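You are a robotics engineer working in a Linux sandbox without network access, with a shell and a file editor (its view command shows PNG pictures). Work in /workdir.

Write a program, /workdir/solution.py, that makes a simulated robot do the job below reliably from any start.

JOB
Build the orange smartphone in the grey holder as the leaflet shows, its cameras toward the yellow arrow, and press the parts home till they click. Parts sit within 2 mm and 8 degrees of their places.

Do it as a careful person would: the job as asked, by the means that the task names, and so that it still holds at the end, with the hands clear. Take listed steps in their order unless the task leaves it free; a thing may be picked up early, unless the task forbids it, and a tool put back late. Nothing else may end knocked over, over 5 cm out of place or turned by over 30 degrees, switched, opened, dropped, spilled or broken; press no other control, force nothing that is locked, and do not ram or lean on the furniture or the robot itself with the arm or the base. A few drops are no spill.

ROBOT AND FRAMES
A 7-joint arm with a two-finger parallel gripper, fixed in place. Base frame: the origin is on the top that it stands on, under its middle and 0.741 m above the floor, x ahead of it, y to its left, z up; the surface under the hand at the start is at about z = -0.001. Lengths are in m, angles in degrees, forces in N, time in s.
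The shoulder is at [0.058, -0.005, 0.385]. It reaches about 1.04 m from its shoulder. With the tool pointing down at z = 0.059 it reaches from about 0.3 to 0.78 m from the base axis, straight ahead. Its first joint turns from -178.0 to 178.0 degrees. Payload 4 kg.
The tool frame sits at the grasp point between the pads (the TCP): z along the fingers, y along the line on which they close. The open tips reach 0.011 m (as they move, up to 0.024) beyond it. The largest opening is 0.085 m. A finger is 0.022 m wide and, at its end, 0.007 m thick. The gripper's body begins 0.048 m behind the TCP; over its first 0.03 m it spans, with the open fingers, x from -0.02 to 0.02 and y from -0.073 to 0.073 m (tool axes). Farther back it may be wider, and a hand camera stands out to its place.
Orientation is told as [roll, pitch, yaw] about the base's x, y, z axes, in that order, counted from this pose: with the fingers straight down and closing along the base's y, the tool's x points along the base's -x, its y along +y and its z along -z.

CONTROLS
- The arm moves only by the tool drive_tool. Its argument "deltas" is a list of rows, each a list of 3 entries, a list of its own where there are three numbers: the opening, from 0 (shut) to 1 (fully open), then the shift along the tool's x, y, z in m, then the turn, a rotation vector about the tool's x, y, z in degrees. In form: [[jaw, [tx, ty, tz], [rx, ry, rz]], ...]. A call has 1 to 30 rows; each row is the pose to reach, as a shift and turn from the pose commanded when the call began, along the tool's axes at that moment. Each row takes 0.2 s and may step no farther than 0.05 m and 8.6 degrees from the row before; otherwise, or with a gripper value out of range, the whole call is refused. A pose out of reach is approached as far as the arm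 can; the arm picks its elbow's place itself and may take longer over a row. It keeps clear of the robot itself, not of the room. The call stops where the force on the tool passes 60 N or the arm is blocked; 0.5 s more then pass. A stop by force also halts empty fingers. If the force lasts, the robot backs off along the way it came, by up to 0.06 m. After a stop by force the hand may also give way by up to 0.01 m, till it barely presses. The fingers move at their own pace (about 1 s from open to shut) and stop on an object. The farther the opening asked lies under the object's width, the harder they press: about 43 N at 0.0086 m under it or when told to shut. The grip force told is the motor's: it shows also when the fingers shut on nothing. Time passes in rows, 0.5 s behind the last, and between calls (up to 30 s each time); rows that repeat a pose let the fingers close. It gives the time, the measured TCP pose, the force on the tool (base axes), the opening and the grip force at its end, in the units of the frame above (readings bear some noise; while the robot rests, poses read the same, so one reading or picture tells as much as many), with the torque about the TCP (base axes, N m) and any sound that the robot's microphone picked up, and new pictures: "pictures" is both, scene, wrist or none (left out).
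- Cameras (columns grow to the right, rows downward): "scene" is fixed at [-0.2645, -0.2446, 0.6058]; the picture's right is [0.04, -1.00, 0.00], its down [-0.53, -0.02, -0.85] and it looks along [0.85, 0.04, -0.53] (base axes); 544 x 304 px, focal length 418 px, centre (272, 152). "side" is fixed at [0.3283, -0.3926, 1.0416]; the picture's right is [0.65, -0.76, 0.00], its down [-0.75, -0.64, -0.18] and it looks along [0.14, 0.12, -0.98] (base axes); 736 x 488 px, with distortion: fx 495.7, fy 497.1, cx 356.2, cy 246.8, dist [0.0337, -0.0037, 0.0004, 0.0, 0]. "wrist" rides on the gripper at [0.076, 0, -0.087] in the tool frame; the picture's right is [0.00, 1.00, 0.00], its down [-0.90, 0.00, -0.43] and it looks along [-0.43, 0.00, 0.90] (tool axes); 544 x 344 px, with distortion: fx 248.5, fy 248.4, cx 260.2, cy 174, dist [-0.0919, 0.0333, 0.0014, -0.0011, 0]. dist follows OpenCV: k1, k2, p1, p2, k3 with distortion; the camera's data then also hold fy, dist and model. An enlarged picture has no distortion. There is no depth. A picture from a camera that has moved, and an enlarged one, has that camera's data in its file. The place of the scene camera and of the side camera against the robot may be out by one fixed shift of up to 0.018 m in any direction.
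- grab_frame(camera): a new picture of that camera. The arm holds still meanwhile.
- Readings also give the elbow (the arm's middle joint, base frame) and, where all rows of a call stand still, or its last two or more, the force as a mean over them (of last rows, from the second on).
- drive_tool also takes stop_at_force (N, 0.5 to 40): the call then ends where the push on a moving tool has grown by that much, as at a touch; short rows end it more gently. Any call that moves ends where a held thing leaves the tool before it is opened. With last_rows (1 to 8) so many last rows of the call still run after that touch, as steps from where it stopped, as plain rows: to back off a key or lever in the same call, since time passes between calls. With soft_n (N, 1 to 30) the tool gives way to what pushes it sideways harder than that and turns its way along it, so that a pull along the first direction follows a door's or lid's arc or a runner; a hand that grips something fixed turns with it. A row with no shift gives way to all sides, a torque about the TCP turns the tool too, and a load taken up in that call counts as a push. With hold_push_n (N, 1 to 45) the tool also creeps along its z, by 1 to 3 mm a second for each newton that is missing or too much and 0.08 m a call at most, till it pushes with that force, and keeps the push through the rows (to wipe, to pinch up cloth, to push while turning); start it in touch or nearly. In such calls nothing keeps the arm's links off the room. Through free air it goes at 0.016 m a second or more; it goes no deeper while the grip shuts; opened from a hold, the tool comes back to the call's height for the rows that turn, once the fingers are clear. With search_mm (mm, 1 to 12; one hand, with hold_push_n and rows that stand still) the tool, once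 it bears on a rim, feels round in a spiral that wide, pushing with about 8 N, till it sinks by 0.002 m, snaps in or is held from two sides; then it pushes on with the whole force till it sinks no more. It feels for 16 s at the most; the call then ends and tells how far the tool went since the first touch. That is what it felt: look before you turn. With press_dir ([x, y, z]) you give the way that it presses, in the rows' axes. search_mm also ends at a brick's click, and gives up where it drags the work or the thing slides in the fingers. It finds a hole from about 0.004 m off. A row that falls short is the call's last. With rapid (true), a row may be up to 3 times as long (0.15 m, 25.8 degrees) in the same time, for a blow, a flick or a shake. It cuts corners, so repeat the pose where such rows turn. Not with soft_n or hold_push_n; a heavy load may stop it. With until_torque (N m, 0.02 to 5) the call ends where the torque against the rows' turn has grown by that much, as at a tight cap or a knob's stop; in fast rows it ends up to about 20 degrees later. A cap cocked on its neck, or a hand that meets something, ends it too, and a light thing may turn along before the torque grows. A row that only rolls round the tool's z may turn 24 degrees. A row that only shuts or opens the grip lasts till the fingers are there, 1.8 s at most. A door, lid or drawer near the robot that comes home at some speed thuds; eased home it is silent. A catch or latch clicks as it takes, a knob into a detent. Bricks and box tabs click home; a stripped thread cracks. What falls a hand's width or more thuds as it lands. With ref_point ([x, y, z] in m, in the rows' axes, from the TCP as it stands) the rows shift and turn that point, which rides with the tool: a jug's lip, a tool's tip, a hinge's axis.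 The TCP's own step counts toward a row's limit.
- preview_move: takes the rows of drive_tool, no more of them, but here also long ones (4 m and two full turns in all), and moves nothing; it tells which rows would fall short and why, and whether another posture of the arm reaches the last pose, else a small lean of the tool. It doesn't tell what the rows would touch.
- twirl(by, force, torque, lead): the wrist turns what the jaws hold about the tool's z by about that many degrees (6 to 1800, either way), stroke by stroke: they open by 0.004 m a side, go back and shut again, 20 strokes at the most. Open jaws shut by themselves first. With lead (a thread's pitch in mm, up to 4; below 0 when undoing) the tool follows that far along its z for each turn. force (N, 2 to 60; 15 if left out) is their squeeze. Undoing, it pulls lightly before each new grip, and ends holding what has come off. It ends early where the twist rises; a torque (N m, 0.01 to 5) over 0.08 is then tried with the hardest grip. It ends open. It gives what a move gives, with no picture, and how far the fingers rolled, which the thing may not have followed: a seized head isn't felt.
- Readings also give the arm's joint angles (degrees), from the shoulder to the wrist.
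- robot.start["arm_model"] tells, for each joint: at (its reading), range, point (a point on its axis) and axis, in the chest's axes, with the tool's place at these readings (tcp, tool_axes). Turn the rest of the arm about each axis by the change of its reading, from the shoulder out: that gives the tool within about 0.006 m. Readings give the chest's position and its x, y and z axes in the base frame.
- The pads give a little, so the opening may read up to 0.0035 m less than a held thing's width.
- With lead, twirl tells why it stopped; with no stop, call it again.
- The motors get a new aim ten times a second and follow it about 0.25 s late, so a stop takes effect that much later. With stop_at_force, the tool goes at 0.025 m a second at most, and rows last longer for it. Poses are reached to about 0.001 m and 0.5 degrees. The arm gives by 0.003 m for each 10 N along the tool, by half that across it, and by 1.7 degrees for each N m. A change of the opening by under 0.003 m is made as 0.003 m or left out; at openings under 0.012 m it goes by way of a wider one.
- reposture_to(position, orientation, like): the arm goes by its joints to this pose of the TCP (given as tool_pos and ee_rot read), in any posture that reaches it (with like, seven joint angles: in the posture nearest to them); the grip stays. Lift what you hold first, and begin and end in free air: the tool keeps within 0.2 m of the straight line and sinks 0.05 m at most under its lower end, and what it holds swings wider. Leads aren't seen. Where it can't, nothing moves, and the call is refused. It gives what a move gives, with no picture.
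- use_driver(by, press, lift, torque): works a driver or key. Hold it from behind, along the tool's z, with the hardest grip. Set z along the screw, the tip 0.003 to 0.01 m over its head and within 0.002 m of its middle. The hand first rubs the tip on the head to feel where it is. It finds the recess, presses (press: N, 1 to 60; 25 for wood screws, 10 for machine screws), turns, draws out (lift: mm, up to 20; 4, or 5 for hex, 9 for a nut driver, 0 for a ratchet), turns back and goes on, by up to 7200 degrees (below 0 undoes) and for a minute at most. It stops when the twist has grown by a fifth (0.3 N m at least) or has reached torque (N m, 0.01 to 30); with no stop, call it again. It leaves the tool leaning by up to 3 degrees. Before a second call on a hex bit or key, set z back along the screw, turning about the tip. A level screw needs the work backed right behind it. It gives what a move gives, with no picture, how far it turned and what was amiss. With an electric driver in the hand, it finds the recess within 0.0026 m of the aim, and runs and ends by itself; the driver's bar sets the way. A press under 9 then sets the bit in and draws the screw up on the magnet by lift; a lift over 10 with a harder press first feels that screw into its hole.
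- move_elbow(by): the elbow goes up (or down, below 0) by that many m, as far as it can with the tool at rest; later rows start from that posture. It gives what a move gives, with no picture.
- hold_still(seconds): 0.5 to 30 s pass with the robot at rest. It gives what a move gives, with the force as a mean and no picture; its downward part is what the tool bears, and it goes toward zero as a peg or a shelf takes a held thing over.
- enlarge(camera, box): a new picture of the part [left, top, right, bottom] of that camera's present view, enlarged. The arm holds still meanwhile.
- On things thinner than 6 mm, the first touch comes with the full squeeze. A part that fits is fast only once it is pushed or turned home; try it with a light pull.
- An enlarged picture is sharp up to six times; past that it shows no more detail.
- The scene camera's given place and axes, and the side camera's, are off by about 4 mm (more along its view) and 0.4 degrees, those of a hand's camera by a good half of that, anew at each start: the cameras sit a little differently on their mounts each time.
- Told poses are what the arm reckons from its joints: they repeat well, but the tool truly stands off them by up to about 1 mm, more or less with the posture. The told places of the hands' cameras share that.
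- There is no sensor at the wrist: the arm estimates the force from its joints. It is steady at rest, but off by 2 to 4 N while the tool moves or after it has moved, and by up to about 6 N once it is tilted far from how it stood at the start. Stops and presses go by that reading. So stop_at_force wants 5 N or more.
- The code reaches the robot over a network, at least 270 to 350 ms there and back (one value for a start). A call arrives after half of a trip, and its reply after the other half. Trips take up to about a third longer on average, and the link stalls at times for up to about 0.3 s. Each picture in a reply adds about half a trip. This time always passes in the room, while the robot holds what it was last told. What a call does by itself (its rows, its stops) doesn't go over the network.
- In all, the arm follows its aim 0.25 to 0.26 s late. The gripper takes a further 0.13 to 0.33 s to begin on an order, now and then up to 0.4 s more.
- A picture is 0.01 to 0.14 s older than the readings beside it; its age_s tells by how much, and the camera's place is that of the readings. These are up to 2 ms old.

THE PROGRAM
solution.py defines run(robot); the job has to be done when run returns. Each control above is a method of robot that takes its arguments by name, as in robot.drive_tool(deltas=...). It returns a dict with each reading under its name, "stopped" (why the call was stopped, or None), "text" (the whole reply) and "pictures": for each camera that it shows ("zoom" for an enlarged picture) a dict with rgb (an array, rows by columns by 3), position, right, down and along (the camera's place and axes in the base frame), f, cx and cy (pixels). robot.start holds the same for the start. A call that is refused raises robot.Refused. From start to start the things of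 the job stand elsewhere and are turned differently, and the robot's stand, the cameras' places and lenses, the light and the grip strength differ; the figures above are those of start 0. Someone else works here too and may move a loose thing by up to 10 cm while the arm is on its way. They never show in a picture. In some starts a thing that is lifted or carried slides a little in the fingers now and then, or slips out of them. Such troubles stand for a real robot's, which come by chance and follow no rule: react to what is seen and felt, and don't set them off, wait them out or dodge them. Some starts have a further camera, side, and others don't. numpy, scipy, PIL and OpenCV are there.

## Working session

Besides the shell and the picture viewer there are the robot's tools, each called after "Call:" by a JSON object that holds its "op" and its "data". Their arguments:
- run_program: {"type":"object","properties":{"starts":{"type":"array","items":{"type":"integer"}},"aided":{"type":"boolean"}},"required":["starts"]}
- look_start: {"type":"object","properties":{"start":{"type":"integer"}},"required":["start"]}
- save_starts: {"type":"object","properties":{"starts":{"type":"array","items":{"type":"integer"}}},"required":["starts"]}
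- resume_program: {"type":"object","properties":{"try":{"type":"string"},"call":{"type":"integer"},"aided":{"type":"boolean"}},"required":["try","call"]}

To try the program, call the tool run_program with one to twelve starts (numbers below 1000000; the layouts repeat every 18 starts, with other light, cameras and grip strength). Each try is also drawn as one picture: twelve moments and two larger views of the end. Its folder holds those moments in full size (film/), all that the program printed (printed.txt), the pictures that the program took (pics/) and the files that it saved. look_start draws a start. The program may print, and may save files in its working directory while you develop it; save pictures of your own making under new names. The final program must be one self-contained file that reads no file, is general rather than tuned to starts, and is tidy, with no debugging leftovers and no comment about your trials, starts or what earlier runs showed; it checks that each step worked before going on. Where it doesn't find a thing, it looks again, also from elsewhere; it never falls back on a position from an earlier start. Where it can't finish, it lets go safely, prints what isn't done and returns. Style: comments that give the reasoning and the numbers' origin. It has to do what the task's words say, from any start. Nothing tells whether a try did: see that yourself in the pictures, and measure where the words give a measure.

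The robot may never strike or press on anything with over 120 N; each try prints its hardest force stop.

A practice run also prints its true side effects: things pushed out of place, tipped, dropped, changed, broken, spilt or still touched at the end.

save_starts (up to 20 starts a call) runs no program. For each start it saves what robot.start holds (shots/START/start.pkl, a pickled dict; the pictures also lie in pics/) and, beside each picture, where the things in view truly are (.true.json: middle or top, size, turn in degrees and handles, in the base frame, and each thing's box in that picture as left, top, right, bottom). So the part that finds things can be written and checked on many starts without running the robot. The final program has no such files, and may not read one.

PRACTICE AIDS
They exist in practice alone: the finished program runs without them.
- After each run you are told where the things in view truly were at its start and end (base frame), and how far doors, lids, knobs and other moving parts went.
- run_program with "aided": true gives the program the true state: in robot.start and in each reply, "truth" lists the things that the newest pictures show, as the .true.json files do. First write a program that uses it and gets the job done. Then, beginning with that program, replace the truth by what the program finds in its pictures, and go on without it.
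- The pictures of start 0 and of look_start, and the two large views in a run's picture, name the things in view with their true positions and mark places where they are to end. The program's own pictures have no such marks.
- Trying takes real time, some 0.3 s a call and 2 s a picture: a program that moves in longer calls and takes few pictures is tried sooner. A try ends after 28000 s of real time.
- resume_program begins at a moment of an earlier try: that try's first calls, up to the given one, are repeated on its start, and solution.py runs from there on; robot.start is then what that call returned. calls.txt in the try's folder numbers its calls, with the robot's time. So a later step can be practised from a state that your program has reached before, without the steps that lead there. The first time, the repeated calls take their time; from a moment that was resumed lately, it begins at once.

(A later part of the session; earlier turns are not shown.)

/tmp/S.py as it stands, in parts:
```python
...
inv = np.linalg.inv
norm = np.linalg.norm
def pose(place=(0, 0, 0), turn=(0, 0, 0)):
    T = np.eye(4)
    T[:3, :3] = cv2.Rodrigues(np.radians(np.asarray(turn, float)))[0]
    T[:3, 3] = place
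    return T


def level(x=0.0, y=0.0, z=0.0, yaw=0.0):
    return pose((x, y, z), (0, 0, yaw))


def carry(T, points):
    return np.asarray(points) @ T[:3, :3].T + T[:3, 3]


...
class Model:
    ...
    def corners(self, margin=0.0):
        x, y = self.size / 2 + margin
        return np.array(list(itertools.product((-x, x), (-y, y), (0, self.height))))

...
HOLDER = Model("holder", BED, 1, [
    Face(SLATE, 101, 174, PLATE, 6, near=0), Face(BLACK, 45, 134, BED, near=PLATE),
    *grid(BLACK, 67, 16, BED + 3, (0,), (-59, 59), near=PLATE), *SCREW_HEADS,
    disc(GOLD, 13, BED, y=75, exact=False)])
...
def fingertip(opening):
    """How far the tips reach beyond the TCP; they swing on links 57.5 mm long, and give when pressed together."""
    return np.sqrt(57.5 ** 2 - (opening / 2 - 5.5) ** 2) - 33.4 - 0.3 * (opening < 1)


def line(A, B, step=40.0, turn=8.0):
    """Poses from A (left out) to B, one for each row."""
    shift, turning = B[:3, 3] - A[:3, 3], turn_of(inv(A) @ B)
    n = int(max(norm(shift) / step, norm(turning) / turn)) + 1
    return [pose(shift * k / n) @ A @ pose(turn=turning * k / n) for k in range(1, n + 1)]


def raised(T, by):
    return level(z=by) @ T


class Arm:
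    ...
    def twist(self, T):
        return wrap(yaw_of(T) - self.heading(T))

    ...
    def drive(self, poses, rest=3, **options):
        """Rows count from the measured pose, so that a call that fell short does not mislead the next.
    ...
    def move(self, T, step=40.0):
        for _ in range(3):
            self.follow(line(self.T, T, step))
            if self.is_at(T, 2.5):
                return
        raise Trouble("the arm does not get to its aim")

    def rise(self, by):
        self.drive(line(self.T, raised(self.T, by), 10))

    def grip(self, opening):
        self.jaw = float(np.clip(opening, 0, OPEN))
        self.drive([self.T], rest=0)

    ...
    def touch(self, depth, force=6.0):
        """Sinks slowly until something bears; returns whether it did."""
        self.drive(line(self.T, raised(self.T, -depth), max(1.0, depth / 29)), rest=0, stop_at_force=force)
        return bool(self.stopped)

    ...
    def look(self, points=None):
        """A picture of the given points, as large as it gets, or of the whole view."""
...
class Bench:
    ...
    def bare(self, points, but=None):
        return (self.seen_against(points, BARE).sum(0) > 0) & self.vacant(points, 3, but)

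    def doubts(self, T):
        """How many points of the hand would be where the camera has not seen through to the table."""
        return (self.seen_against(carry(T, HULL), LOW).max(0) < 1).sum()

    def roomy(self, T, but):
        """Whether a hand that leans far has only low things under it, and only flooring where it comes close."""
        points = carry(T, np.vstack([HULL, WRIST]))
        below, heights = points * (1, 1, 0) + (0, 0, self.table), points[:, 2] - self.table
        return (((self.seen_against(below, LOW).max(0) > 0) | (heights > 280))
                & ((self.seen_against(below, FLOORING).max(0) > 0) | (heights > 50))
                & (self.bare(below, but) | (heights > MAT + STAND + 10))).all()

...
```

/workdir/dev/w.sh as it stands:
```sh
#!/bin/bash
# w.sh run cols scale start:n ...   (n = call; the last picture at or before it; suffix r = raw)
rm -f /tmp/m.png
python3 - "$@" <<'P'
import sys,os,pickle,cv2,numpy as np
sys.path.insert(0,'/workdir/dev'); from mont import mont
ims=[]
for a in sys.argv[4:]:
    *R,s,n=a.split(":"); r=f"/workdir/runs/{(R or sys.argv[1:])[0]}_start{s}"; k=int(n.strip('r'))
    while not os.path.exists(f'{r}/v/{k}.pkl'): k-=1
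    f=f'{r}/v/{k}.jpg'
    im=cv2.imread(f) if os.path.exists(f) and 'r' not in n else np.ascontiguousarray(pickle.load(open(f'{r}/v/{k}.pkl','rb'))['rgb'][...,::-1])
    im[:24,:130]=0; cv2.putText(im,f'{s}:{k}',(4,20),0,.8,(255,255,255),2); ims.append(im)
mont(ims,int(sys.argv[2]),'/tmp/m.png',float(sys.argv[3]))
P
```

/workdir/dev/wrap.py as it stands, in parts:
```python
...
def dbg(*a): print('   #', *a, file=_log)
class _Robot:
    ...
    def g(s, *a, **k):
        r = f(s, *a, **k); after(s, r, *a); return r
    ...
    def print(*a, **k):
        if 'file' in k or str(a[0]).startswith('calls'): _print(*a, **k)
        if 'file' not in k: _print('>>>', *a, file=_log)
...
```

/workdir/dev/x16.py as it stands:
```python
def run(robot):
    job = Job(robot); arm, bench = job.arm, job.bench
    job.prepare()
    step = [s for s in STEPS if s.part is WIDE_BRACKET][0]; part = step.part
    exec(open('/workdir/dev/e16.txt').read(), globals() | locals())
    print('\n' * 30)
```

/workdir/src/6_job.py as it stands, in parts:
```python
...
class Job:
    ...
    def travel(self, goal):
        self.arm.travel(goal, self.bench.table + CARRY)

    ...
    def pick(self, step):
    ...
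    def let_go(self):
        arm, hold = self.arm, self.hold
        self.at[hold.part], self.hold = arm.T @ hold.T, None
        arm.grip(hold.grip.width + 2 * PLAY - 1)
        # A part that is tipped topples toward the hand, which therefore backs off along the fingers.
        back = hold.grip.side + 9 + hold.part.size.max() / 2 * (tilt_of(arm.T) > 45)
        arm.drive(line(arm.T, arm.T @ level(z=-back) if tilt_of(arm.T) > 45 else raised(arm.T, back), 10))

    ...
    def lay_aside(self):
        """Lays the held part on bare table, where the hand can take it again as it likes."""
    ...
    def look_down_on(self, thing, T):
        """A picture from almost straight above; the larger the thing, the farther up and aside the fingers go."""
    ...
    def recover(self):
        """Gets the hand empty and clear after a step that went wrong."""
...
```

```bash
cd /workdir && for s in 10 28; do grep -E 'TEST|lg<|>>>|grip<pick|touch<lay' runs/046_start$s/log.txt | cut -c1-150; done; a=""; for s in 10 28; do for n in $(grep -E 'look.*<lg' runs/046_start$s/log.txt | cut -d' ' -f1); do a="$a $s:${n}r"; done; done; dev/w.sh 046 4 0.65 $a
```

```text
54 drive<grip<pick<<module><run 1  t 90.5 [334.4, -275.9, 30.6] [0.6, 0.0, -128.5] F [-1.4, 0.8, -1.9] o 22.8 0.0   
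55 drive<grip<pick<<module><run 1  t 92.4 [334.6, -275.7, 31.1] [0.5, -0.1, -128.5] F [-0.7, 2.0, -1.1] o 20.7 49.1   
59 drive<touch<lay_aside<<module><run 25 {'stop_at_force': 6.0} t 108.5 [437.6, -214.2, 23.9] [-0.2, 1.7, -134.3] F [-1.3, 0.7, -0.3] o 20.7 50.3  row
60 drive<lg<lay_aside<<module><run 16  t 112.5 [454.3, -230.8, 23.0] [-0.2, 1.6, -134.3] F [-2.7, 2.1, 2.0] o 20.7 49.8   
   # TEST rub 1.5 [-2.7  2.1  2. ]
61 look<_look2<lg<lay_aside<<module><run {'box': [108, 107, 418, 303]}
62 drive<rise<lg<lay_aside<<module> 5  t 114.8 [454.8, -231.3, 35.4] [-0.2, 1.7, -134.3] F [-1.8, 1.6, -2.5] o 20.7 50.0   
63 look<_look2<lg<lay_aside<<module><run {'box': [108, 107, 418, 303]}
64 drive<touch<lg<lay_aside<<module> 25 {'stop_at_force': 6.0} t 119.2 [455.0, -231.0, 22.8] [-0.1, 1.7, -134.3] F [-1.6, 0.4, 1.5] o 20.7 49.7  row 1
65 drive<grip<let_go<lg<lay_aside 1  t 120.5 [454.6, -230.7, 22.8] [-0.4, 2.0, -134.7] F [-4.0, 1.2, 1.1] o 25.3 0.1   
66 drive<let_go<lg<lay_aside<<module> 5  t 122.3 [455.0, -231.4, 38.1] [-0.4, 2.0, -134.7] F [-1.1, 0.9, -2.5] o 25.5 0.0   
76 drive<grip<pick<<module><run 1  t 142.6 [456.3, -230.2, 25.9] [0.2, -0.1, -134.7] F [0.1, 1.6, -1.6] o 22.8 0.0   
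77 drive<grip<pick<<module><run 1  t 144.0 [456.9, -230.3, 27.6] [0.2, -0.2, -134.7] F [-1.2, 2.1, 0.8] o 11.5 0.0   
>>> the fingers missed the wide bracket
88 drive<grip<pick<<module><run 1  t 165.3 [444.7, -241.8, 26.0] [0.1, -0.3, -134.4] F [-1.5, 0.7, -2.4] o 22.8 0.0   
89 drive<grip<pick<<module><run 1  t 166.7 [444.7, -241.6, 28.1] [0.2, -0.2, -134.4] F [-2.0, 3.1, 2.5] o 12.4 3.3   
>>> the fingers missed the wide bracket
>>> 
>>> calls 93 real 139 cpu 17
62 drive<grip<pick<<module><run 1  t 98.0 [339.6, -269.1, 28.7] [0.4, -0.2, -128.8] F [0.5, 0.5, 3.6] o 22.4 0.0   
63 drive<grip<pick<<module><run 1  t 99.5 [339.6, -269.1, 28.8] [0.4, -0.2, -128.8] F [-0.7, -0.6, 3.6] o 20.7 35.9   
68 drive<touch<lay_aside<<module><run 25 {'stop_at_force': 6.0} t 123.1 [89.5, -272.0, 20.5] [-0.1, 1.5, 22.7] F [-0.9, 1.4, 2.8] o 20.7 34.7  row 18:
69 drive<lg<lay_aside<<module><run 16  t 127.1 [80.9, -250.5, 21.1] [-0.2, 1.3, 22.7] F [-2.8, 0.4, 10.2] o 20.7 35.5   
   # TEST rub 1.5 [-2.8  0.4 10.2]
70 look<_look2<lg<lay_aside<<module><run {'box': [107, 119, 405, 307]}
71 drive<rise<lg<lay_aside<<module> 5  t 129.4 [80.5, -249.8, 32.3] [-0.1, 1.5, 22.7] F [-1.3, 1.6, 1.9] o 20.7 34.9   
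72 look<_look2<lg<lay_aside<<module><run {'box': [107, 119, 405, 307]}
73 drive<touch<lg<lay_aside<<module> 25 {'stop_at_force': 6.0} t 133.7 [80.1, -249.8, 21.0] [-0.1, 1.5, 22.7] F [-2.6, 4.2, 3.2] o 20.7 35.4  row 15: 
74 drive<grip<let_go<lg<lay_aside 1  t 135.4 [80.1, -249.9, 20.9] [-0.1, 1.5, 22.7] F [-2.6, 3.5, 2.5] o 24.8 0.0   
75 drive<let_go<lg<lay_aside<<module> 5  t 137.2 [80.8, -249.4, 36.1] [-0.1, 1.5, 22.7] F [0.0, 3.4, 0.4] o 24.8 0.1   
84 drive<grip<pick<<module><run 1  t 154.3 [84.6, -247.9, 24.5] [0.1, -4.3, 22.4] F [-0.8, 4.2, 2.3] o 22.4 0.1   
85 drive<grip<pick<<module><run 1  t 156.1 [84.4, -248.2, 26.6] [0.1, -4.3, 22.4] F [-1.6, 2.0, 11.8] o 12.2 0.0   
>>> the fingers missed the wide bracket
98 drive<grip<pick<<module><run 1  t 182.1 [99.6, -243.4, 24.9] [0.1, -8.5, 22.4] F [0.1, 3.4, 2.4] o 22.8 0.1   
99 drive<grip<pick<<module><run 1  t 184.6 [99.1, -243.2, 28.3] [0.1, -7.9, 22.3] F [-2.3, 2.9, 2.8] o 11.9 0.0  row 1: the held thing left the tool; 
>>> the arm stopped in row 1: the held thing left the tool; the commanded pose is now the measured one
>>> 
>>> calls 103 real 162 cpu 20
```

View /tmp/m.png

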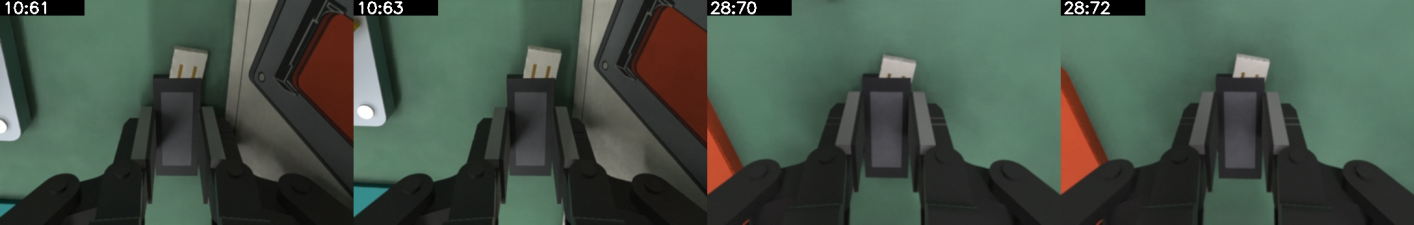

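```bash
cd /workdir && cat > dev/e16.txt <<'E'
_g = job.grips
job.grips = lambda p, l: ((g, c) for g, c in _g(p, l) if g.width < 30 and 12 < g.T[0, 3] < 18 and g.T[0,0] < 0)
_lg = job.let_go
def lk(): arm.look(carry(arm.T @ job.hold.T, part.corners(24)))
def lg():
    T0 = arm.T; arm.rise(60); lk(); T1 = arm.T
    arm.move(T1 @ pose(turn=(35, 0, 0))); arm.drive([arm.T], rest=25); lk(); arm.move(T1)
    for deep, tilt in ((0.5, 4), (5, 6)):
        arm.move(raised(T0, 10) @ pose(turn=(0, -tilt, 0))); arm.touch(15)
        start = raised(arm.T, -deep)
        arm.drive([start, start] + line(start, start @ level(0, -30), 2) , rest=1)
        dbg('TEST rub', deep, arm.force)
        arm.rise(deep + 12); lk()
    arm.move(raised(T0, 10)); arm.touch(24)
    _lg()
job.let_go = lg
try:
    job.pick(step); job.lay_aside()
except Trouble as t: print(t); job.recover()
job.look_down_on(part, job.at[part])
E
cat > dev/lg.sh <<'E'
#!/bin/bash
cd /workdir; R=$1; shift; a=""
for s in $@; do grep -E 'TEST|>>>|touch<l|drive<lg' runs/${R}_start$s/log.txt | sed 's/<<module>//; s/<run//' | cut -c1-150;  for n in $(grep -E 'look.*<l[gk]' runs/${R}_start$s/log.txt | cut -d' ' -f1); do a="$a $s:${n}r"; done; done; dev/w.sh $R 4 0.65 $a
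E
chmod +x dev/lg.sh
```

```text
(no output)
```

Call:
{"op": "run_program", "data": {"starts": [10]}}

```text
start 10: the program ran to its end; ended at 147 s after 79 calls; force stops 0; side effects: ph top bracket is still touched; picture: runs/047_start10/film.png
truly, at the start (base frame, m): small phone frame middle [0.422, 0.079, 0.011], turned -144.0 degrees; phone earpiece middle [0.552, -0.049, 0.011], turned -144.0 degrees; headphone jack middle [0.625, 0.004, 0.011], turned -144.0 degrees; sim reader middle [0.514, 0.078, 0.011], turned -144.0 degrees; memory card reader middle [0.551, 0.105, 0.011], turned -144.0 degrees; vibration motor middle [0.482, 0.123, 0.011], turned -144.0 degrees; phone loudspeaker middle [0.256, -0.144, 0.011], turned -138.0 degrees; rear camera middle [0.515, -0.076, 0.012], turned -144.0 degrees; front camera middle [0.59, -0.022, 0.011], turned -144.0 degrees; small main board middle [0.494, -0.017, 0.01], turned -144.0 degrees; large shield middle [0.551, 0.025, 0.011], turned -144.0 degrees; small shield middle [0.591, 0.054, 0.011], turned -144.0 degrees; charging port board middle [0.483, 0.186, 0.011], turned -144.0 degrees; small phone battery middle [0.201, -0.093, 0.011], turned -138.0 degrees; wide board bracket middle [0.334, -0.276, 0.009], turned -129.0 degrees; narrow antenna bracket middle [0.34, -0.27, 0.008], turned -138.0 degrees
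truly, at the end (base frame, m): small phone frame middle [0.422, 0.079, 0.011], turned -144.0 degrees; phone earpiece middle [0.552, -0.049, 0.011], turned -144.0 degrees; headphone jack middle [0.625, 0.004, 0.011], turned -144.0 degrees; sim reader middle [0.514, 0.078, 0.011], turned -144.0 degrees; memory card reader middle [0.551, 0.105, 0.011], turned -144.0 degrees; vibration motor middle [0.482, 0.123, 0.011], turned -144.0 degrees; phone loudspeaker middle [0.256, -0.144, 0.011], turned -138.0 degrees; rear camera middle [0.515, -0.076, 0.012], turned -144.0 degrees; front camera middle [0.59, -0.022, 0.011], turned -144.0 degrees; small main board middle [0.494, -0.017, 0.01], turned -144.0 degrees; large shield middle [0.551, 0.025, 0.011], turned -144.0 degrees; small shield middle [0.591, 0.054, 0.011], turned -144.0 degrees; charging port board middle [0.483, 0.186, 0.011], turned -144.0 degrees; small phone battery middle [0.201, -0.093, 0.011], turned -138.0 degrees; wide board bracket middle [0.088, -0.282, 0.063], turned 21.0 degrees; narrow antenna bracket middle [0.076, -0.285, 0.062], turned 12.0 degrees
calls 79 real 137 cpu 19
```

```bash
cd /workdir && dev/lg.sh 047 10
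```

```text
65 drive<touch<lay_aside 25 {'stop_at_force': 6.0} t 118.3 [101.3, -275.3, 22.6] [0.0, 2.1, 20.2] F [-1.6, 1.6, 0.5] o 20.7 39.7  row 18: the force on
>>> the arm does not get to its aim
74 drive<touch<lay_aside<recover 25 {'stop_at_force': 6.0} t 140.2 [101.8, -274.3, 22.5] [0.2, 1.9, 20.4] F [-0.3, 1.8, 1.6] o 20.7 40.0  row 18: the 
>>> aise Trouble("the arm does not get to its aim")
>>> calls 79 real 137 cpu 19
```

View /tmp/m.png

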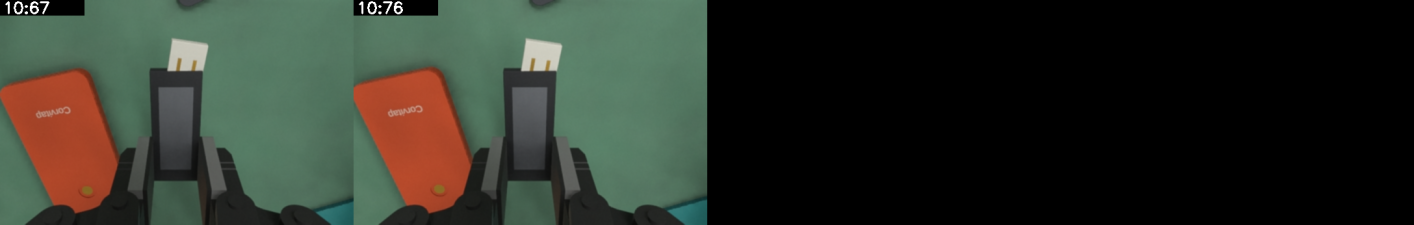

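```bash
cd /workdir && sed -i 's/arm.move(T1 @ pose(turn=(35, 0, 0)))/arm.follow(line(T1, T1 @ pose(turn=(-35, 0, 0))))/' dev/e16.txt
```

```text
(no output)
```

Call:
{"op": "run_program", "data": {"starts": [10]}}

```text
start 10: the program ran to its end; ended at 157 s after 80 calls; force stops 0; side effects: none; picture: runs/048_start10/film.png
truly, at the start (base frame, m): small phone frame middle [0.422, 0.079, 0.011], turned -144.0 degrees; phone earpiece middle [0.552, -0.049, 0.011], turned -144.0 degrees; headphone jack middle [0.625, 0.004, 0.011], turned -144.0 degrees; sim reader middle [0.514, 0.078, 0.011], turned -144.0 degrees; memory card reader middle [0.551, 0.105, 0.011], turned -144.0 degrees; vibration motor middle [0.482, 0.123, 0.011], turned -144.0 degrees; phone loudspeaker middle [0.256, -0.144, 0.011], turned -138.0 degrees; rear camera middle [0.515, -0.076, 0.012], turned -144.0 degrees; front camera middle [0.59, -0.022, 0.011], turned -144.0 degrees; small main board middle [0.494, -0.017, 0.01], turned -144.0 degrees; large shield middle [0.551, 0.025, 0.011], turned -144.0 degrees; small shield middle [0.591, 0.054, 0.011], turned -144.0 degrees; charging port board middle [0.483, 0.186, 0.011], turned -144.0 degrees; small phone battery middle [0.201, -0.093, 0.011], turned -138.0 degrees; wide board bracket middle [0.334, -0.276, 0.009], turned -129.0 degrees; narrow antenna bracket middle [0.34, -0.27, 0.008], turned -138.0 degrees
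truly, at the end (base frame, m): small phone frame middle [0.422, 0.079, 0.011], turned -144.0 degrees; phone earpiece middle [0.552, -0.049, 0.011], turned -144.0 degrees; headphone jack middle [0.625, 0.004, 0.011], turned -144.0 degrees; sim reader middle [0.514, 0.078, 0.011], turned -144.0 degrees; memory card reader middle [0.551, 0.105, 0.011], turned -144.0 degrees; vibration motor middle [0.482, 0.123, 0.011], turned -144.0 degrees; phone loudspeaker middle [0.256, -0.144, 0.011], turned -138.0 degrees; rear camera middle [0.515, -0.076, 0.012], turned -144.0 degrees; front camera middle [0.59, -0.022, 0.011], turned -144.0 degrees; small main board middle [0.494, -0.017, 0.01], turned -144.0 degrees; large shield middle [0.551, 0.025, 0.011], turned -144.0 degrees; small shield middle [0.591, 0.054, 0.011], turned -144.0 degrees; charging port board middle [0.483, 0.186, 0.011], turned -144.0 degrees; small phone battery middle [0.201, -0.093, 0.011], turned -138.0 degrees; wide board bracket middle [0.438, -0.213, 0.001], turned -134.0 degrees; narrow antenna bracket middle [0.449, -0.205, 0.0], turned -144.0 degrees
calls 80 real 137 cpu 13
```

```bash
cd /workdir && dev/lg.sh 048 10
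```

```text
58 drive<touch<lay_aside 25 {'stop_at_force': 6.0} t 105.2 [426.3, -225.0, 24.2] [0.1, 2.1, -134.5] F [-2.9, 1.2, -1.0] o 20.7 40.2  row 16: the force
62 drive<lg<lay_aside 26  t 117.3 [426.6, -225.2, 84.2] [34.9, 2.3, -134.6] F [-1.4, 1.0, -1.8] o 20.7 40.1   
66 drive<touch<lg<lay_aside 16 {'stop_at_force': 6.0} t 126.3 [426.4, -225.1, 22.7] [0.3, -1.6, -134.2] F [-1.3, 2.6, 0.7] o 20.7 40.2  row 16: the fo
67 drive<lg<lay_aside 18  t 130.7 [406.1, -203.8, 22.8] [0.1, -1.7, -134.2] F [0.7, -1.3, 2.7] o 20.7 40.5   
   # TEST rub 0.5 [ 0.7 -1.3  2.7]
71 drive<touch<lg<lay_aside 16 {'stop_at_force': 6.0} t 138.6 [426.2, -225.2, 23.1] [0.2, -3.5, -134.7] F [-2.1, 0.7, -1.0] o 20.7 40.0  row 16: the f
72 drive<lg<lay_aside 19  t 143.1 [409.9, -207.0, 22.7] [0.8, -3.2, -134.8] F [2.5, -3.3, 7.0] o 20.7 39.7   
   # TEST rub 5 [ 2.5 -3.3  7. ]
76 drive<touch<lg<lay_aside 25 {'stop_at_force': 6.0} t 150.9 [426.9, -225.6, 22.5] [0.1, 2.1, -134.6] F [-1.2, 1.7, -0.1] o 20.7 40.0  row 15: the fo
>>> 
>>> calls 80 real 137 cpu 13
```

View /tmp/m.png

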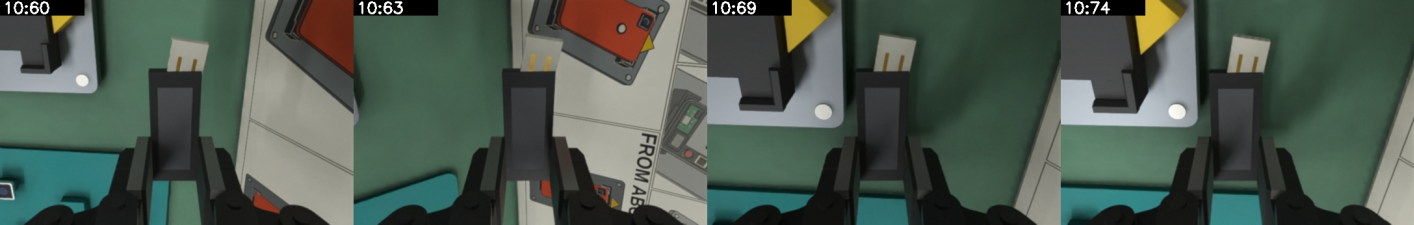

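```bash
cd /workdir && cat > dev/e16.txt <<'E'
_g = job.grips
job.grips = lambda p, l: ((g, c) for g, c in _g(p, l) if g.width < 30 and 12 < g.T[0, 3] < 18 and g.T[0,0] < 0)
def lk(): arm.look(carry(arm.T @ job.hold.T, part.corners(24)))
def lg():
    hold = job.hold; ways = []
    for yaw in (0, 90, 180, 270):
        out, along = HOLDER.size[::-1] / 2 if yaw % 180 else HOLDER.size / 2
        for side in (1, -1):
            A, B = (job.at[HOLDER] @ level(yaw=yaw) @ level(out + 26.6 + 1.5, side * (along + s), 5) for s in (18, -16))
            H = [P @ inv(hold.T) for P in (A, B)]
            pts = np.vstack([carry(P, hold.grip.points) for P in line(A, B, 10) + [A]])
            if all(map(job.reaches, H)): ways.append((-bench.bare(pts, HOLDER).mean() + bench.doubts(H[0]) / 20 + abs(arm.twist(H[0])) / 1000, yaw, side, H))
    ways.sort(key=lambda w: w[0]); dbg('TEST', [(round(w[0], 2), *w[1:3]) for w in ways]); A, B = ways[0][3]
    job.travel(A); lk()
    for k, P in enumerate(line(A, B, 3)):
        arm.drive([P], rest=2)
        if k % 2: lk()
        if norm(arm.force) > 35: break
    arm.rise(30); lk()
    job.lay_aside()
try:
    job.pick(step); lg()
except Trouble as t: print(t); job.recover()
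job.look_down_on(part, job.at[part])
E
```

```text
(no output)
```

Call:
{"op": "run_program", "data": {"starts": [10]}}

```text
start 10: the program ran to its end; ended at 141 s after 86 calls; force stops 0; side effects: none; picture: runs/049_start10/film.png
truly, at the start (base frame, m): small phone frame middle [0.422, 0.079, 0.011], turned -144.0 degrees; phone earpiece middle [0.552, -0.049, 0.011], turned -144.0 degrees; headphone jack middle [0.625, 0.004, 0.011], turned -144.0 degrees; sim reader middle [0.514, 0.078, 0.011], turned -144.0 degrees; memory card reader middle [0.551, 0.105, 0.011], turned -144.0 degrees; vibration motor middle [0.482, 0.123, 0.011], turned -144.0 degrees; phone loudspeaker middle [0.256, -0.144, 0.011], turned -138.0 degrees; rear camera middle [0.515, -0.076, 0.012], turned -144.0 degrees; front camera middle [0.59, -0.022, 0.011], turned -144.0 degrees; small main board middle [0.494, -0.017, 0.01], turned -144.0 degrees; large shield middle [0.551, 0.025, 0.011], turned -144.0 degrees; small shield middle [0.591, 0.054, 0.011], turned -144.0 degrees; charging port board middle [0.483, 0.186, 0.011], turned -144.0 degrees; small phone battery middle [0.201, -0.093, 0.011], turned -138.0 degrees; wide board bracket middle [0.334, -0.276, 0.009], turned -129.0 degrees; narrow antenna bracket middle [0.34, -0.27, 0.008], turned -138.0 degrees
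truly, at the end (base frame, m): small phone frame middle [0.422, 0.079, 0.011], turned -144.0 degrees; phone earpiece middle [0.552, -0.049, 0.011], turned -144.0 degrees; headphone jack middle [0.625, 0.004, 0.011], turned -144.0 degrees; sim reader middle [0.514, 0.078, 0.011], turned -144.0 degrees; memory card reader middle [0.551, 0.105, 0.011], turned -144.0 degrees; vibration motor middle [0.482, 0.123, 0.011], turned -144.0 degrees; phone loudspeaker middle [0.256, -0.144, 0.011], turned -138.0 degrees; rear camera middle [0.515, -0.076, 0.012], turned -144.0 degrees; front camera middle [0.59, -0.022, 0.011], turned -144.0 degrees; small main board middle [0.494, -0.017, 0.01], turned -144.0 degrees; large shield middle [0.551, 0.025, 0.011], turned -144.0 degrees; small shield middle [0.591, 0.054, 0.011], turned -144.0 degrees; charging port board middle [0.483, 0.186, 0.011], turned -144.0 degrees; small phone battery middle [0.201, -0.093, 0.011], turned -138.0 degrees; wide board bracket middle [0.448, -0.203, 0.001], turned -133.0 degrees; narrow antenna bracket middle [0.457, -0.196, 0.0], turned -141.0 degrees
calls 86 real 128 cpu 13
```

```bash
cd /workdir && dev/lg.sh 049 10
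```

```text
   # TEST [(np.float64(-0.73), 90, -1), (np.float64(-0.65), 90, 1), (np.float64(-0.56), 0, 1), (np.float64(-0.31), 180, 1), (np.float64(0.14), 180, -1
60 drive<lg<_run 3  t 101.4 [420.2, -225.5, 25.6] [-0.1, 1.4, -46.1] F [-2.5, 2.4, -2.1] o 20.7 40.0   
61 drive<lg<_run 3  t 102.8 [422.5, -224.3, 25.2] [0.2, 1.6, -46.0] F [-4.3, -0.5, -2.9] o 20.7 40.5   
63 drive<lg<_run 3  t 104.6 [423.4, -223.1, 25.9] [-0.1, 1.6, -46.0] F [-5.7, -3.9, -2.6] o 21.2 40.2   
64 drive<lg<_run 3  t 106.1 [423.9, -221.7, 25.1] [-0.5, 1.7, -45.7] F [-8.7, -8.3, -1.9] o 21.2 40.6   
66 drive<lg<_run 3  t 107.9 [433.3, -212.3, 25.8] [0.9, 1.5, -47.2] F [-0.7, 1.1, -1.6] o 21.2 40.6   
67 drive<lg<_run 3  t 109.3 [430.4, -215.3, 26.1] [0.1, 1.5, -46.1] F [-0.2, 1.7, -0.1] o 21.2 40.3   
69 drive<lg<_run 3  t 111.2 [432.7, -214.3, 25.1] [0.1, 1.6, -46.1] F [-1.4, 1.1, -0.5] o 21.2 40.4   
70 drive<lg<_run 3  t 112.6 [435.2, -211.8, 26.2] [0.2, 1.5, -46.1] F [-1.8, 1.1, -1.7] o 21.2 40.9   
72 drive<lg<_run 3  t 114.4 [436.7, -209.8, 25.4] [0.2, 1.6, -46.1] F [-1.9, -0.3, -1.7] o 21.2 40.4   
73 drive<lg<_run 3  t 115.8 [438.9, -207.8, 25.4] [0.2, 1.6, -46.1] F [-3.1, -0.1, -2.6] o 21.2 40.9   
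75 drive<lg<_run 3  t 117.7 [441.3, -205.0, 25.6] [0.1, 1.5, -46.2] F [-1.9, -0.9, -2.4] o 21.2 40.6   
76 drive<lg<_run 3  t 119.1 [442.4, -204.0, 25.3] [0.2, 1.6, -46.1] F [-2.5, -0.2, -2.3] o 21.2 40.5   
82 drive<touch<lay_aside<lg 25 {'stop_at_force': 6.0} t 135.2 [437.3, -215.5, 22.5] [0.1, 1.9, -132.5] F [-1.5, -0.1, -0.5] o 21.2 40.3  row 19: the f
>>> 
>>> calls 86 real 128 cpu 13
```

View /tmp/m.png

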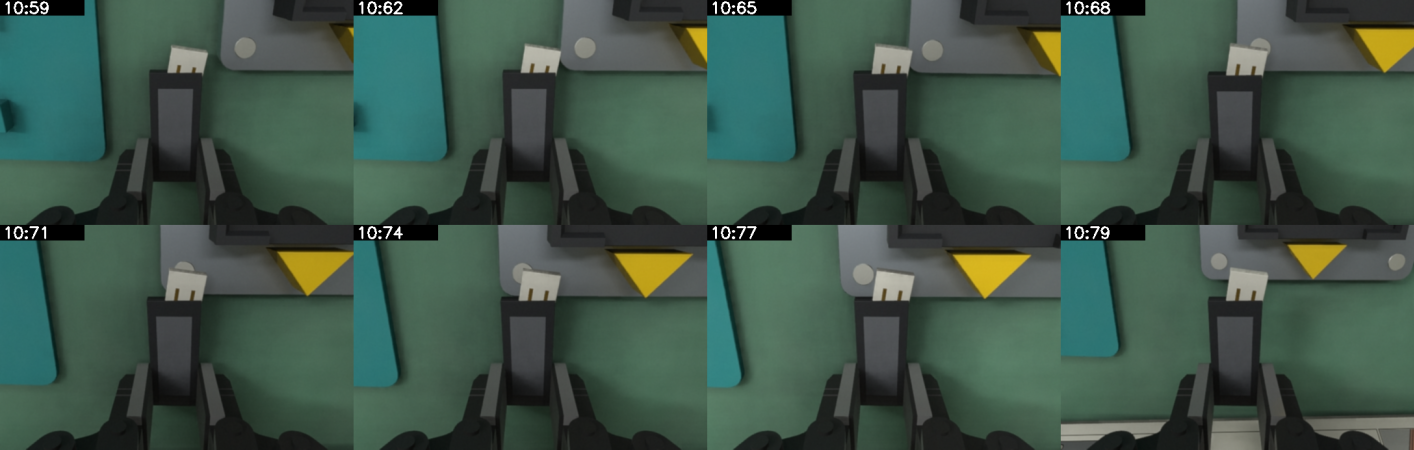

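```bash
cd /workdir; cat > dev/e16.txt <<'E'
_g = job.grips
job.grips = lambda p, l: ((g, c) for g, c in _g(p, l) if g.width < 30 and 5 < g.T[0, 3] < 10 and g.T[0,0] < 0)
def lk(): arm.look(carry(arm.T @ job.hold.T, part.corners(34)))
_lg = job.let_go
def arc(by, about):
    axis = arm.T[:3, 1]
    return [pose(about, axis * a) @ pose(-about) @ arm.T for a in np.linspace(0, by, 12)[1:]]
def lg():
    hold = job.hold; lk()
    for k in range(6):
        hinge = carry(arm.T @ hold.T, (-26.6, 0, 3.6)); h = hinge[2] - bench.table; dbg('TEST hinge', h)
        if h < 4.5 or arm.force[2] > 20: break
        arm.drive([raised(arm.T, -min(3, h - 2.5))])
    lk()
    arm.grip(27); W = arm.T @ hold.T
    arm.drive(arc(55, carry(arm.T, (0, 0, fingertip(21) - 4)))); hold.T = inv(arm.T) @ W; lk(); arm.grip(12); lk()
    for k in range(3):
        arm.drive(arc(-20, carry(arm.T @ hold.T, (-26.6, 0, 3.6)))); lk()
    arm.rise(25); lk()
try:
    job.pick(step); job.hold.release = -45; job.let_go = lg; job.lay_aside()
except Trouble as t: print(t)
except KeyError: pass
E
```

```text
(no output)
```

Call:
{"op": "run_program", "data": {"starts": [10]}}

```text
start 10: the program ran to its end; ended at 139 s after 74 calls; force stops 1, the hardest at 73 N; side effects: none; picture: runs/050_start10/film.png
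truly, at the start (base frame, m): small phone frame middle [0.422, 0.079, 0.011], turned -144.0 degrees; phone earpiece middle [0.552, -0.049, 0.011], turned -144.0 degrees; headphone jack middle [0.625, 0.004, 0.011], turned -144.0 degrees; sim reader middle [0.514, 0.078, 0.011], turned -144.0 degrees; memory card reader middle [0.551, 0.105, 0.011], turned -144.0 degrees; vibration motor middle [0.482, 0.123, 0.011], turned -144.0 degrees; phone loudspeaker middle [0.256, -0.144, 0.011], turned -138.0 degrees; rear camera middle [0.515, -0.076, 0.012], turned -144.0 degrees; front camera middle [0.59, -0.022, 0.011], turned -144.0 degrees; small main board middle [0.494, -0.017, 0.01], turned -144.0 degrees; large shield middle [0.551, 0.025, 0.011], turned -144.0 degrees; small shield middle [0.591, 0.054, 0.011], turned -144.0 degrees; charging port board middle [0.483, 0.186, 0.011], turned -144.0 degrees; small phone battery middle [0.201, -0.093, 0.011], turned -138.0 degrees; wide board bracket middle [0.334, -0.276, 0.009], turned -129.0 degrees; narrow antenna bracket middle [0.34, -0.27, 0.008], turned -138.0 degrees
truly, at the end (base frame, m): small phone frame middle [0.422, 0.079, 0.011], turned -144.0 degrees; phone earpiece middle [0.552, -0.049, 0.011], turned -144.0 degrees; headphone jack middle [0.625, 0.004, 0.011], turned -144.0 degrees; sim reader middle [0.514, 0.078, 0.011], turned -144.0 degrees; memory card reader middle [0.551, 0.105, 0.011], turned -144.0 degrees; vibration motor middle [0.482, 0.123, 0.011], turned -144.0 degrees; phone loudspeaker middle [0.256, -0.144, 0.011], turned -138.0 degrees; rear camera middle [0.515, -0.076, 0.012], turned -144.0 degrees; front camera middle [0.59, -0.022, 0.011], turned -144.0 degrees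; small main board middle [0.494, -0.017, 0.01], turned -144.0 degrees; large shield middle [0.551, 0.025, 0.011], turned -144.0 degrees; small shield middle [0.591, 0.054, 0.011], turned -144.0 degrees; charging port board middle [0.483, 0.186, 0.011], turned -144.0 degrees; small phone battery middle [0.201, -0.093, 0.011], turned -138.0 degrees; wide board bracket middle [0.297, 0.122, 0.001], turned 83.0 degrees; narrow antenna bracket middle [0.293, 0.107, 0.0], turned 74.0 degrees
calls 74 real 113 cpu 14
```

```bash
cd /workdir && dev/lg.sh 050 10; grep 'grip<lg' runs/050_start10/log.txt | cut -c1-170
```

```text
61 drive<touch<lay_aside 25 {'stop_at_force': 6.0} t 116.3 [294.7, 111.2, 41.9] [-0.2, -45.1, 83.7] F [-0.6, 2.5, -1.5] o 20.7 49.7  row 16: the force
   # TEST hinge 4.959971681946492
63 drive<lg<lay_aside 4  t 118.3 [295.4, 111.1, 39.7] [-0.2, -45.0, 83.7] F [-1.2, 3.0, 0.3] o 20.7 50.1   
   # TEST hinge 2.7784821590599087
66 drive<lg<lay_aside 14  t 125.5 [299.1, 117.1, 43.1] [0.5, -23.7, 83.5] F [-2.5, 1.5, -1.4] o 26.5 0.1   {'out of reach, approached as far as the ar
70 drive<lg<lay_aside 14  t 131.4 [297.0, 102.1, 46.3] [0.6, -43.7, 83.4] F [-0.1, 1.2, -0.2] o 11.5 0.0   
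72 drive<lg<lay_aside 14  t 135.4 [295.4, 87.2, 46.2] [0.3, -62.8, 83.6] F [-3.0, 4.1, 6.0] o 11.5 0.0   
74 drive<lg<lay_aside 14  t 138.6 [287.3, 80.4, 63.1] [-5.8, -68.7, 91.8] F [-0.5, 0.6, -2.9] o 11.5 0.1  row 10: the force on the tool passed it {'st
>>> the arm stopped in row 10: the force on the tool passed its limit at 73 N (the readings are from after the stop); the commanded pose is now the me
>>> 
>>> calls 74 real 113 cpu 14
65 drive<grip<lg<lay_aside<<module> 1  t 120.2 [295.3, 111.3, 39.6] [-0.2, -45.1, 83.7] F [-1.3, 3.0, 0.1] o 26.5 0.1   
68 drive<grip<lg<lay_aside<<module> 1  t 127.4 [298.9, 117.2, 43.0] [0.6, -23.8, 83.5] F [-2.5, 1.5, -1.4] o 11.5 0.1   
```

View /tmp/m.png

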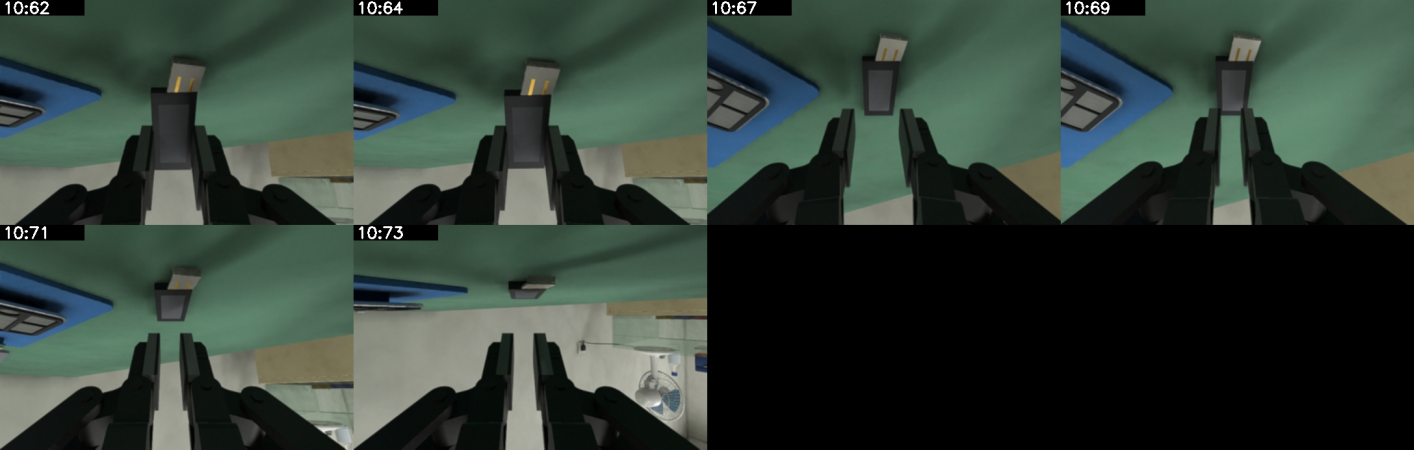

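```bash
cd /workdir && cat > dev/e16.txt <<'E'
_g = job.grips
job.grips = lambda p, l: ((g, c) for g, c in _g(p, (55,)) if g.width < 30 and 5 < g.shift * np.sign(g.origin[0, 0]) < 17 and g.T[0,0] < 0 and bench.roomy(job.at[p] @ g.T, p))
def lk(): arm.look(carry(arm.T @ job.hold.T, part.corners(34)))
class Got(Exception): pass
def tr(goal, h): raise Got(goal)
def lg(goal):
    hold = job.hold; H = (-26.6, 0, 3.6)
    goal = raised(goal, bench.table + 4.2 - carry(goal @ hold.T, H)[2]); about = carry(goal @ hold.T, H)
    at = lambda a: pose(about, goal[:3, 1] * a) @ pose(-about) @ goal
    job.travel(raised(at(75), 15)); lk(); arm.move(at(75), 3); lk()
    for a in (50, 25, 12, 0):
        arm.drive(line(arm.T, at(a), 4, 4), stop_at_force=15); lk()
    arm.rise(25); lk()
    job.travel(raised(at(105), 15)); lk(); arm.touch(24); job.let_go()
try:
    job.pick(step); job.hold.release = -50; _t = arm.travel; arm.travel = tr; job.lay_aside()
except Trouble as t: print(t)
except Got as g: arm.travel = _t; lg(g.args[0])
E
```

```text
(no output)
```

Call:
{"op": "run_program", "data": {"starts": [10]}}

```text
start 10: the program ran to its end; ended at 193 s after 99 calls; force stops 0; side effects: none; picture: runs/051_start10/film.png
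truly, at the start (base frame, m): small phone frame middle [0.422, 0.079, 0.011], turned -144.0 degrees; phone earpiece middle [0.552, -0.049, 0.011], turned -144.0 degrees; headphone jack middle [0.625, 0.004, 0.011], turned -144.0 degrees; sim reader middle [0.514, 0.078, 0.011], turned -144.0 degrees; memory card reader middle [0.551, 0.105, 0.011], turned -144.0 degrees; vibration motor middle [0.482, 0.123, 0.011], turned -144.0 degrees; phone loudspeaker middle [0.256, -0.144, 0.011], turned -138.0 degrees; rear camera middle [0.515, -0.076, 0.012], turned -144.0 degrees; front camera middle [0.59, -0.022, 0.011], turned -144.0 degrees; small main board middle [0.494, -0.017, 0.01], turned -144.0 degrees; large shield middle [0.551, 0.025, 0.011], turned -144.0 degrees; small shield middle [0.591, 0.054, 0.011], turned -144.0 degrees; charging port board middle [0.483, 0.186, 0.011], turned -144.0 degrees; small phone battery middle [0.201, -0.093, 0.011], turned -138.0 degrees; wide board bracket middle [0.334, -0.276, 0.009], turned -129.0 degrees; narrow antenna bracket middle [0.34, -0.27, 0.008], turned -138.0 degrees
truly, at the end (base frame, m): small phone frame middle [0.422, 0.079, 0.011], turned -144.0 degrees; phone earpiece middle [0.552, -0.049, 0.011], turned -144.0 degrees; headphone jack middle [0.625, 0.004, 0.011], turned -144.0 degrees; sim reader middle [0.514, 0.078, 0.011], turned -144.0 degrees; memory card reader middle [0.551, 0.105, 0.011], turned -144.0 degrees; vibration motor middle [0.482, 0.123, 0.011], turned -144.0 degrees; phone loudspeaker middle [0.252, -0.143, 0.011], turned -139.0 degrees; rear camera middle [0.515, -0.076, 0.012], turned -144.0 degrees; front camera middle [0.59, -0.022, 0.011], turned -144.0 degrees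; small main board middle [0.494, -0.017, 0.01], turned -144.0 degrees; large shield middle [0.551, 0.025, 0.011], turned -144.0 degrees; small shield middle [0.591, 0.054, 0.011], turned -144.0 degrees; charging port board middle [0.483, 0.186, 0.011], turned -144.0 degrees; small phone battery middle [0.197, -0.091, 0.011], turned -139.0 degrees; wide board bracket middle [0.309, -0.269, 0.005], turned -132.0 degrees; narrow antenna bracket middle [0.317, -0.264, 0.004], turned -142.0 degrees
calls 99 real 145 cpu 18
```

```bash
cd /workdir && dev/lg.sh 051 10; grep -E 'grip<pick|RES plan' runs/051_start10/log.txt | cut -c1-170
```

```text
>>> there is no way to take the wide bracket
>>> 
>>> calls 99 real 145 cpu 18
   # RES plan wide bracket 0 [332.91, -275.81, 8.6, -128.0, 0.0] None
   # RES plan wide bracket 0 [333.58, -276.87, 7.94, -128.38, 2.36] None
   # RES plan wide bracket 0 [332.22, -275.62, 2.06, -129.92, 0.0] None
   # RES plan wide bracket 0 [332.03, -277.29, 8.01, -129.87, 2.29] None
   # RES plan wide bracket 0 [325.98, -273.57, 2.06, -131.9, 0.0] None
   # RES plan wide bracket 0 [326.14, -275.11, 8.04, -131.96, 3.88] None
   # RES plan wide bracket 0 [316.21, -271.59, 2.06, -129.59, 0.0] None
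   # RES plan wide bracket 0 [316.74, -272.46, 5.43, -129.54, 8.37] None
   # RES plan wide bracket 0 [313.55, -270.11, 2.06, -131.07, 0.0] None
   # RES plan wide bracket 0 [314.17, -271.16, 3.84, -131.04, 2.27] NoneTraceback (most recent call last):
  File "<stdin>", line 10, in <module>
  File "/workdir/dev/mont.py", line 3, in mont
    h=max(i.shape[0] for i in ims); w=max(i.shape[1] for i in ims)
ValueError: max() iterable argument is empty
```

View /tmp/m.png

```text
The path /tmp/m.png does not exist. Please provide a valid path.
```

```bash
cd /workdir && sed -i 's/_g(p, (55,))/_g(p, (50, 45, 40))/; s/ and bench.roomy(job.at\[p\] @ g.T, p)//; s/release = -50/release = -55/; s/at(105)/at(hold.grip.lean + 55)/' dev/e16.txt
```

```text
(no output)
```

Call:
{"op": "run_program", "data": {"starts": [10]}}

```text
start 10: the program ran to its end; ended at 115 s after 60 calls; force stops 0; side effects: none; picture: runs/052_start10/film.png
truly, at the start (base frame, m): small phone frame middle [0.422, 0.079, 0.011], turned -144.0 degrees; phone earpiece middle [0.552, -0.049, 0.011], turned -144.0 degrees; headphone jack middle [0.625, 0.004, 0.011], turned -144.0 degrees; sim reader middle [0.514, 0.078, 0.011], turned -144.0 degrees; memory card reader middle [0.551, 0.105, 0.011], turned -144.0 degrees; vibration motor middle [0.482, 0.123, 0.011], turned -144.0 degrees; phone loudspeaker middle [0.256, -0.144, 0.011], turned -138.0 degrees; rear camera middle [0.515, -0.076, 0.012], turned -144.0 degrees; front camera middle [0.59, -0.022, 0.011], turned -144.0 degrees; small main board middle [0.494, -0.017, 0.01], turned -144.0 degrees; large shield middle [0.551, 0.025, 0.011], turned -144.0 degrees; small shield middle [0.591, 0.054, 0.011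], turned -144.0 degrees; charging port board middle [0.483, 0.186, 0.011], turned -144.0 degrees; small phone battery middle [0.201, -0.093, 0.011], turned -138.0 degrees; wide board bracket middle [0.334, -0.276, 0.009], turned -129.0 degrees; narrow antenna bracket middle [0.34, -0.27, 0.008], turned -138.0 degrees
truly, at the end (base frame, m): small phone frame middle [0.422, 0.079, 0.011], turned -144.0 degrees; phone earpiece middle [0.552, -0.049, 0.011], turned -144.0 degrees; headphone jack middle [0.625, 0.004, 0.011], turned -144.0 degrees; sim reader middle [0.514, 0.078, 0.011], turned -144.0 degrees; memory card reader middle [0.551, 0.105, 0.011], turned -144.0 degrees; vibration motor middle [0.482, 0.123, 0.011], turned -144.0 degrees; phone loudspeaker middle [0.256, -0.144, 0.011], turned -138.0 degrees; rear camera middle [0.515, -0.076, 0.012], turned -144.0 degrees; front camera middle [0.59, -0.022, 0.011], turned -144.0 degrees; small main board middle [0.494, -0.017, 0.01], turned -144.0 degrees; large shield middle [0.551, 0.025, 0.011], turned -144.0 degrees; small shield middle [0.591, 0.054, 0.011], turned -144.0 degrees; charging port board middle [0.483, 0.186, 0.011], turned -144.0 degrees; small phone battery middle [0.201, -0.093, 0.011], turned -138.0 degrees; wide board bracket middle [0.315, -0.116, 0.0], turned 136.0 degrees; narrow antenna bracket middle [0.325, -0.123, 0.001], turned 145.0 degrees
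calls 60 real 95 cpu 14
```

```bash
cd /workdir && dev/lg.sh 052 10; grep -E 'grip<pick|RES plan' runs/052_start10/log.txt | cut -c1-170
```

```text
>>> the arm stopped in row 18: the held thing left the tool; the commanded pose is now the measured one
>>> calls 60 real 95 cpu 14
   # RES plan wide bracket 0 [333.29, -276.18, 8.59, -127.95, 0.0] ('w', 21, 'yaw', 0, 'shift', 15.6, 'lean', 50, 'foot 0', 'turn', 'tip50', 'doubts', 5)
   # RES plan wide bracket 0 [333.41, -276.21, 8.05, -128.56, 2.62] ('w', 21, 'yaw', 0, 'shift', 15.6, 'lean', 50, 'foot 0', 'turn', 'tip50', 'doubts', 5)
57 drive<grip<pick<<module><run 1  t 100.0 [317.7, -296.4, 30.3] [0.7, 49.7, -127.9] F [-0.4, 0.4, -0.9] o 22.8 0.1   
58 drive<grip<pick<<module><run 1  t 101.9 [316.9, -296.7, 30.9] [0.9, 49.8, -127.9] F [-2.1, 0.5, 1.9] o 20.7 49.3   Traceback (most recent call last):
  File "<stdin>", line 10, in <module>
  File "/workdir/dev/mont.py", line 3, in mont
    h=max(i.shape[0] for i in ims); w=max(i.shape[1] for i in ims)
ValueError: max() iterable argument is empty
```

View /tmp/m.png

```text
The path /tmp/m.png does not exist. Please provide a valid path.
```

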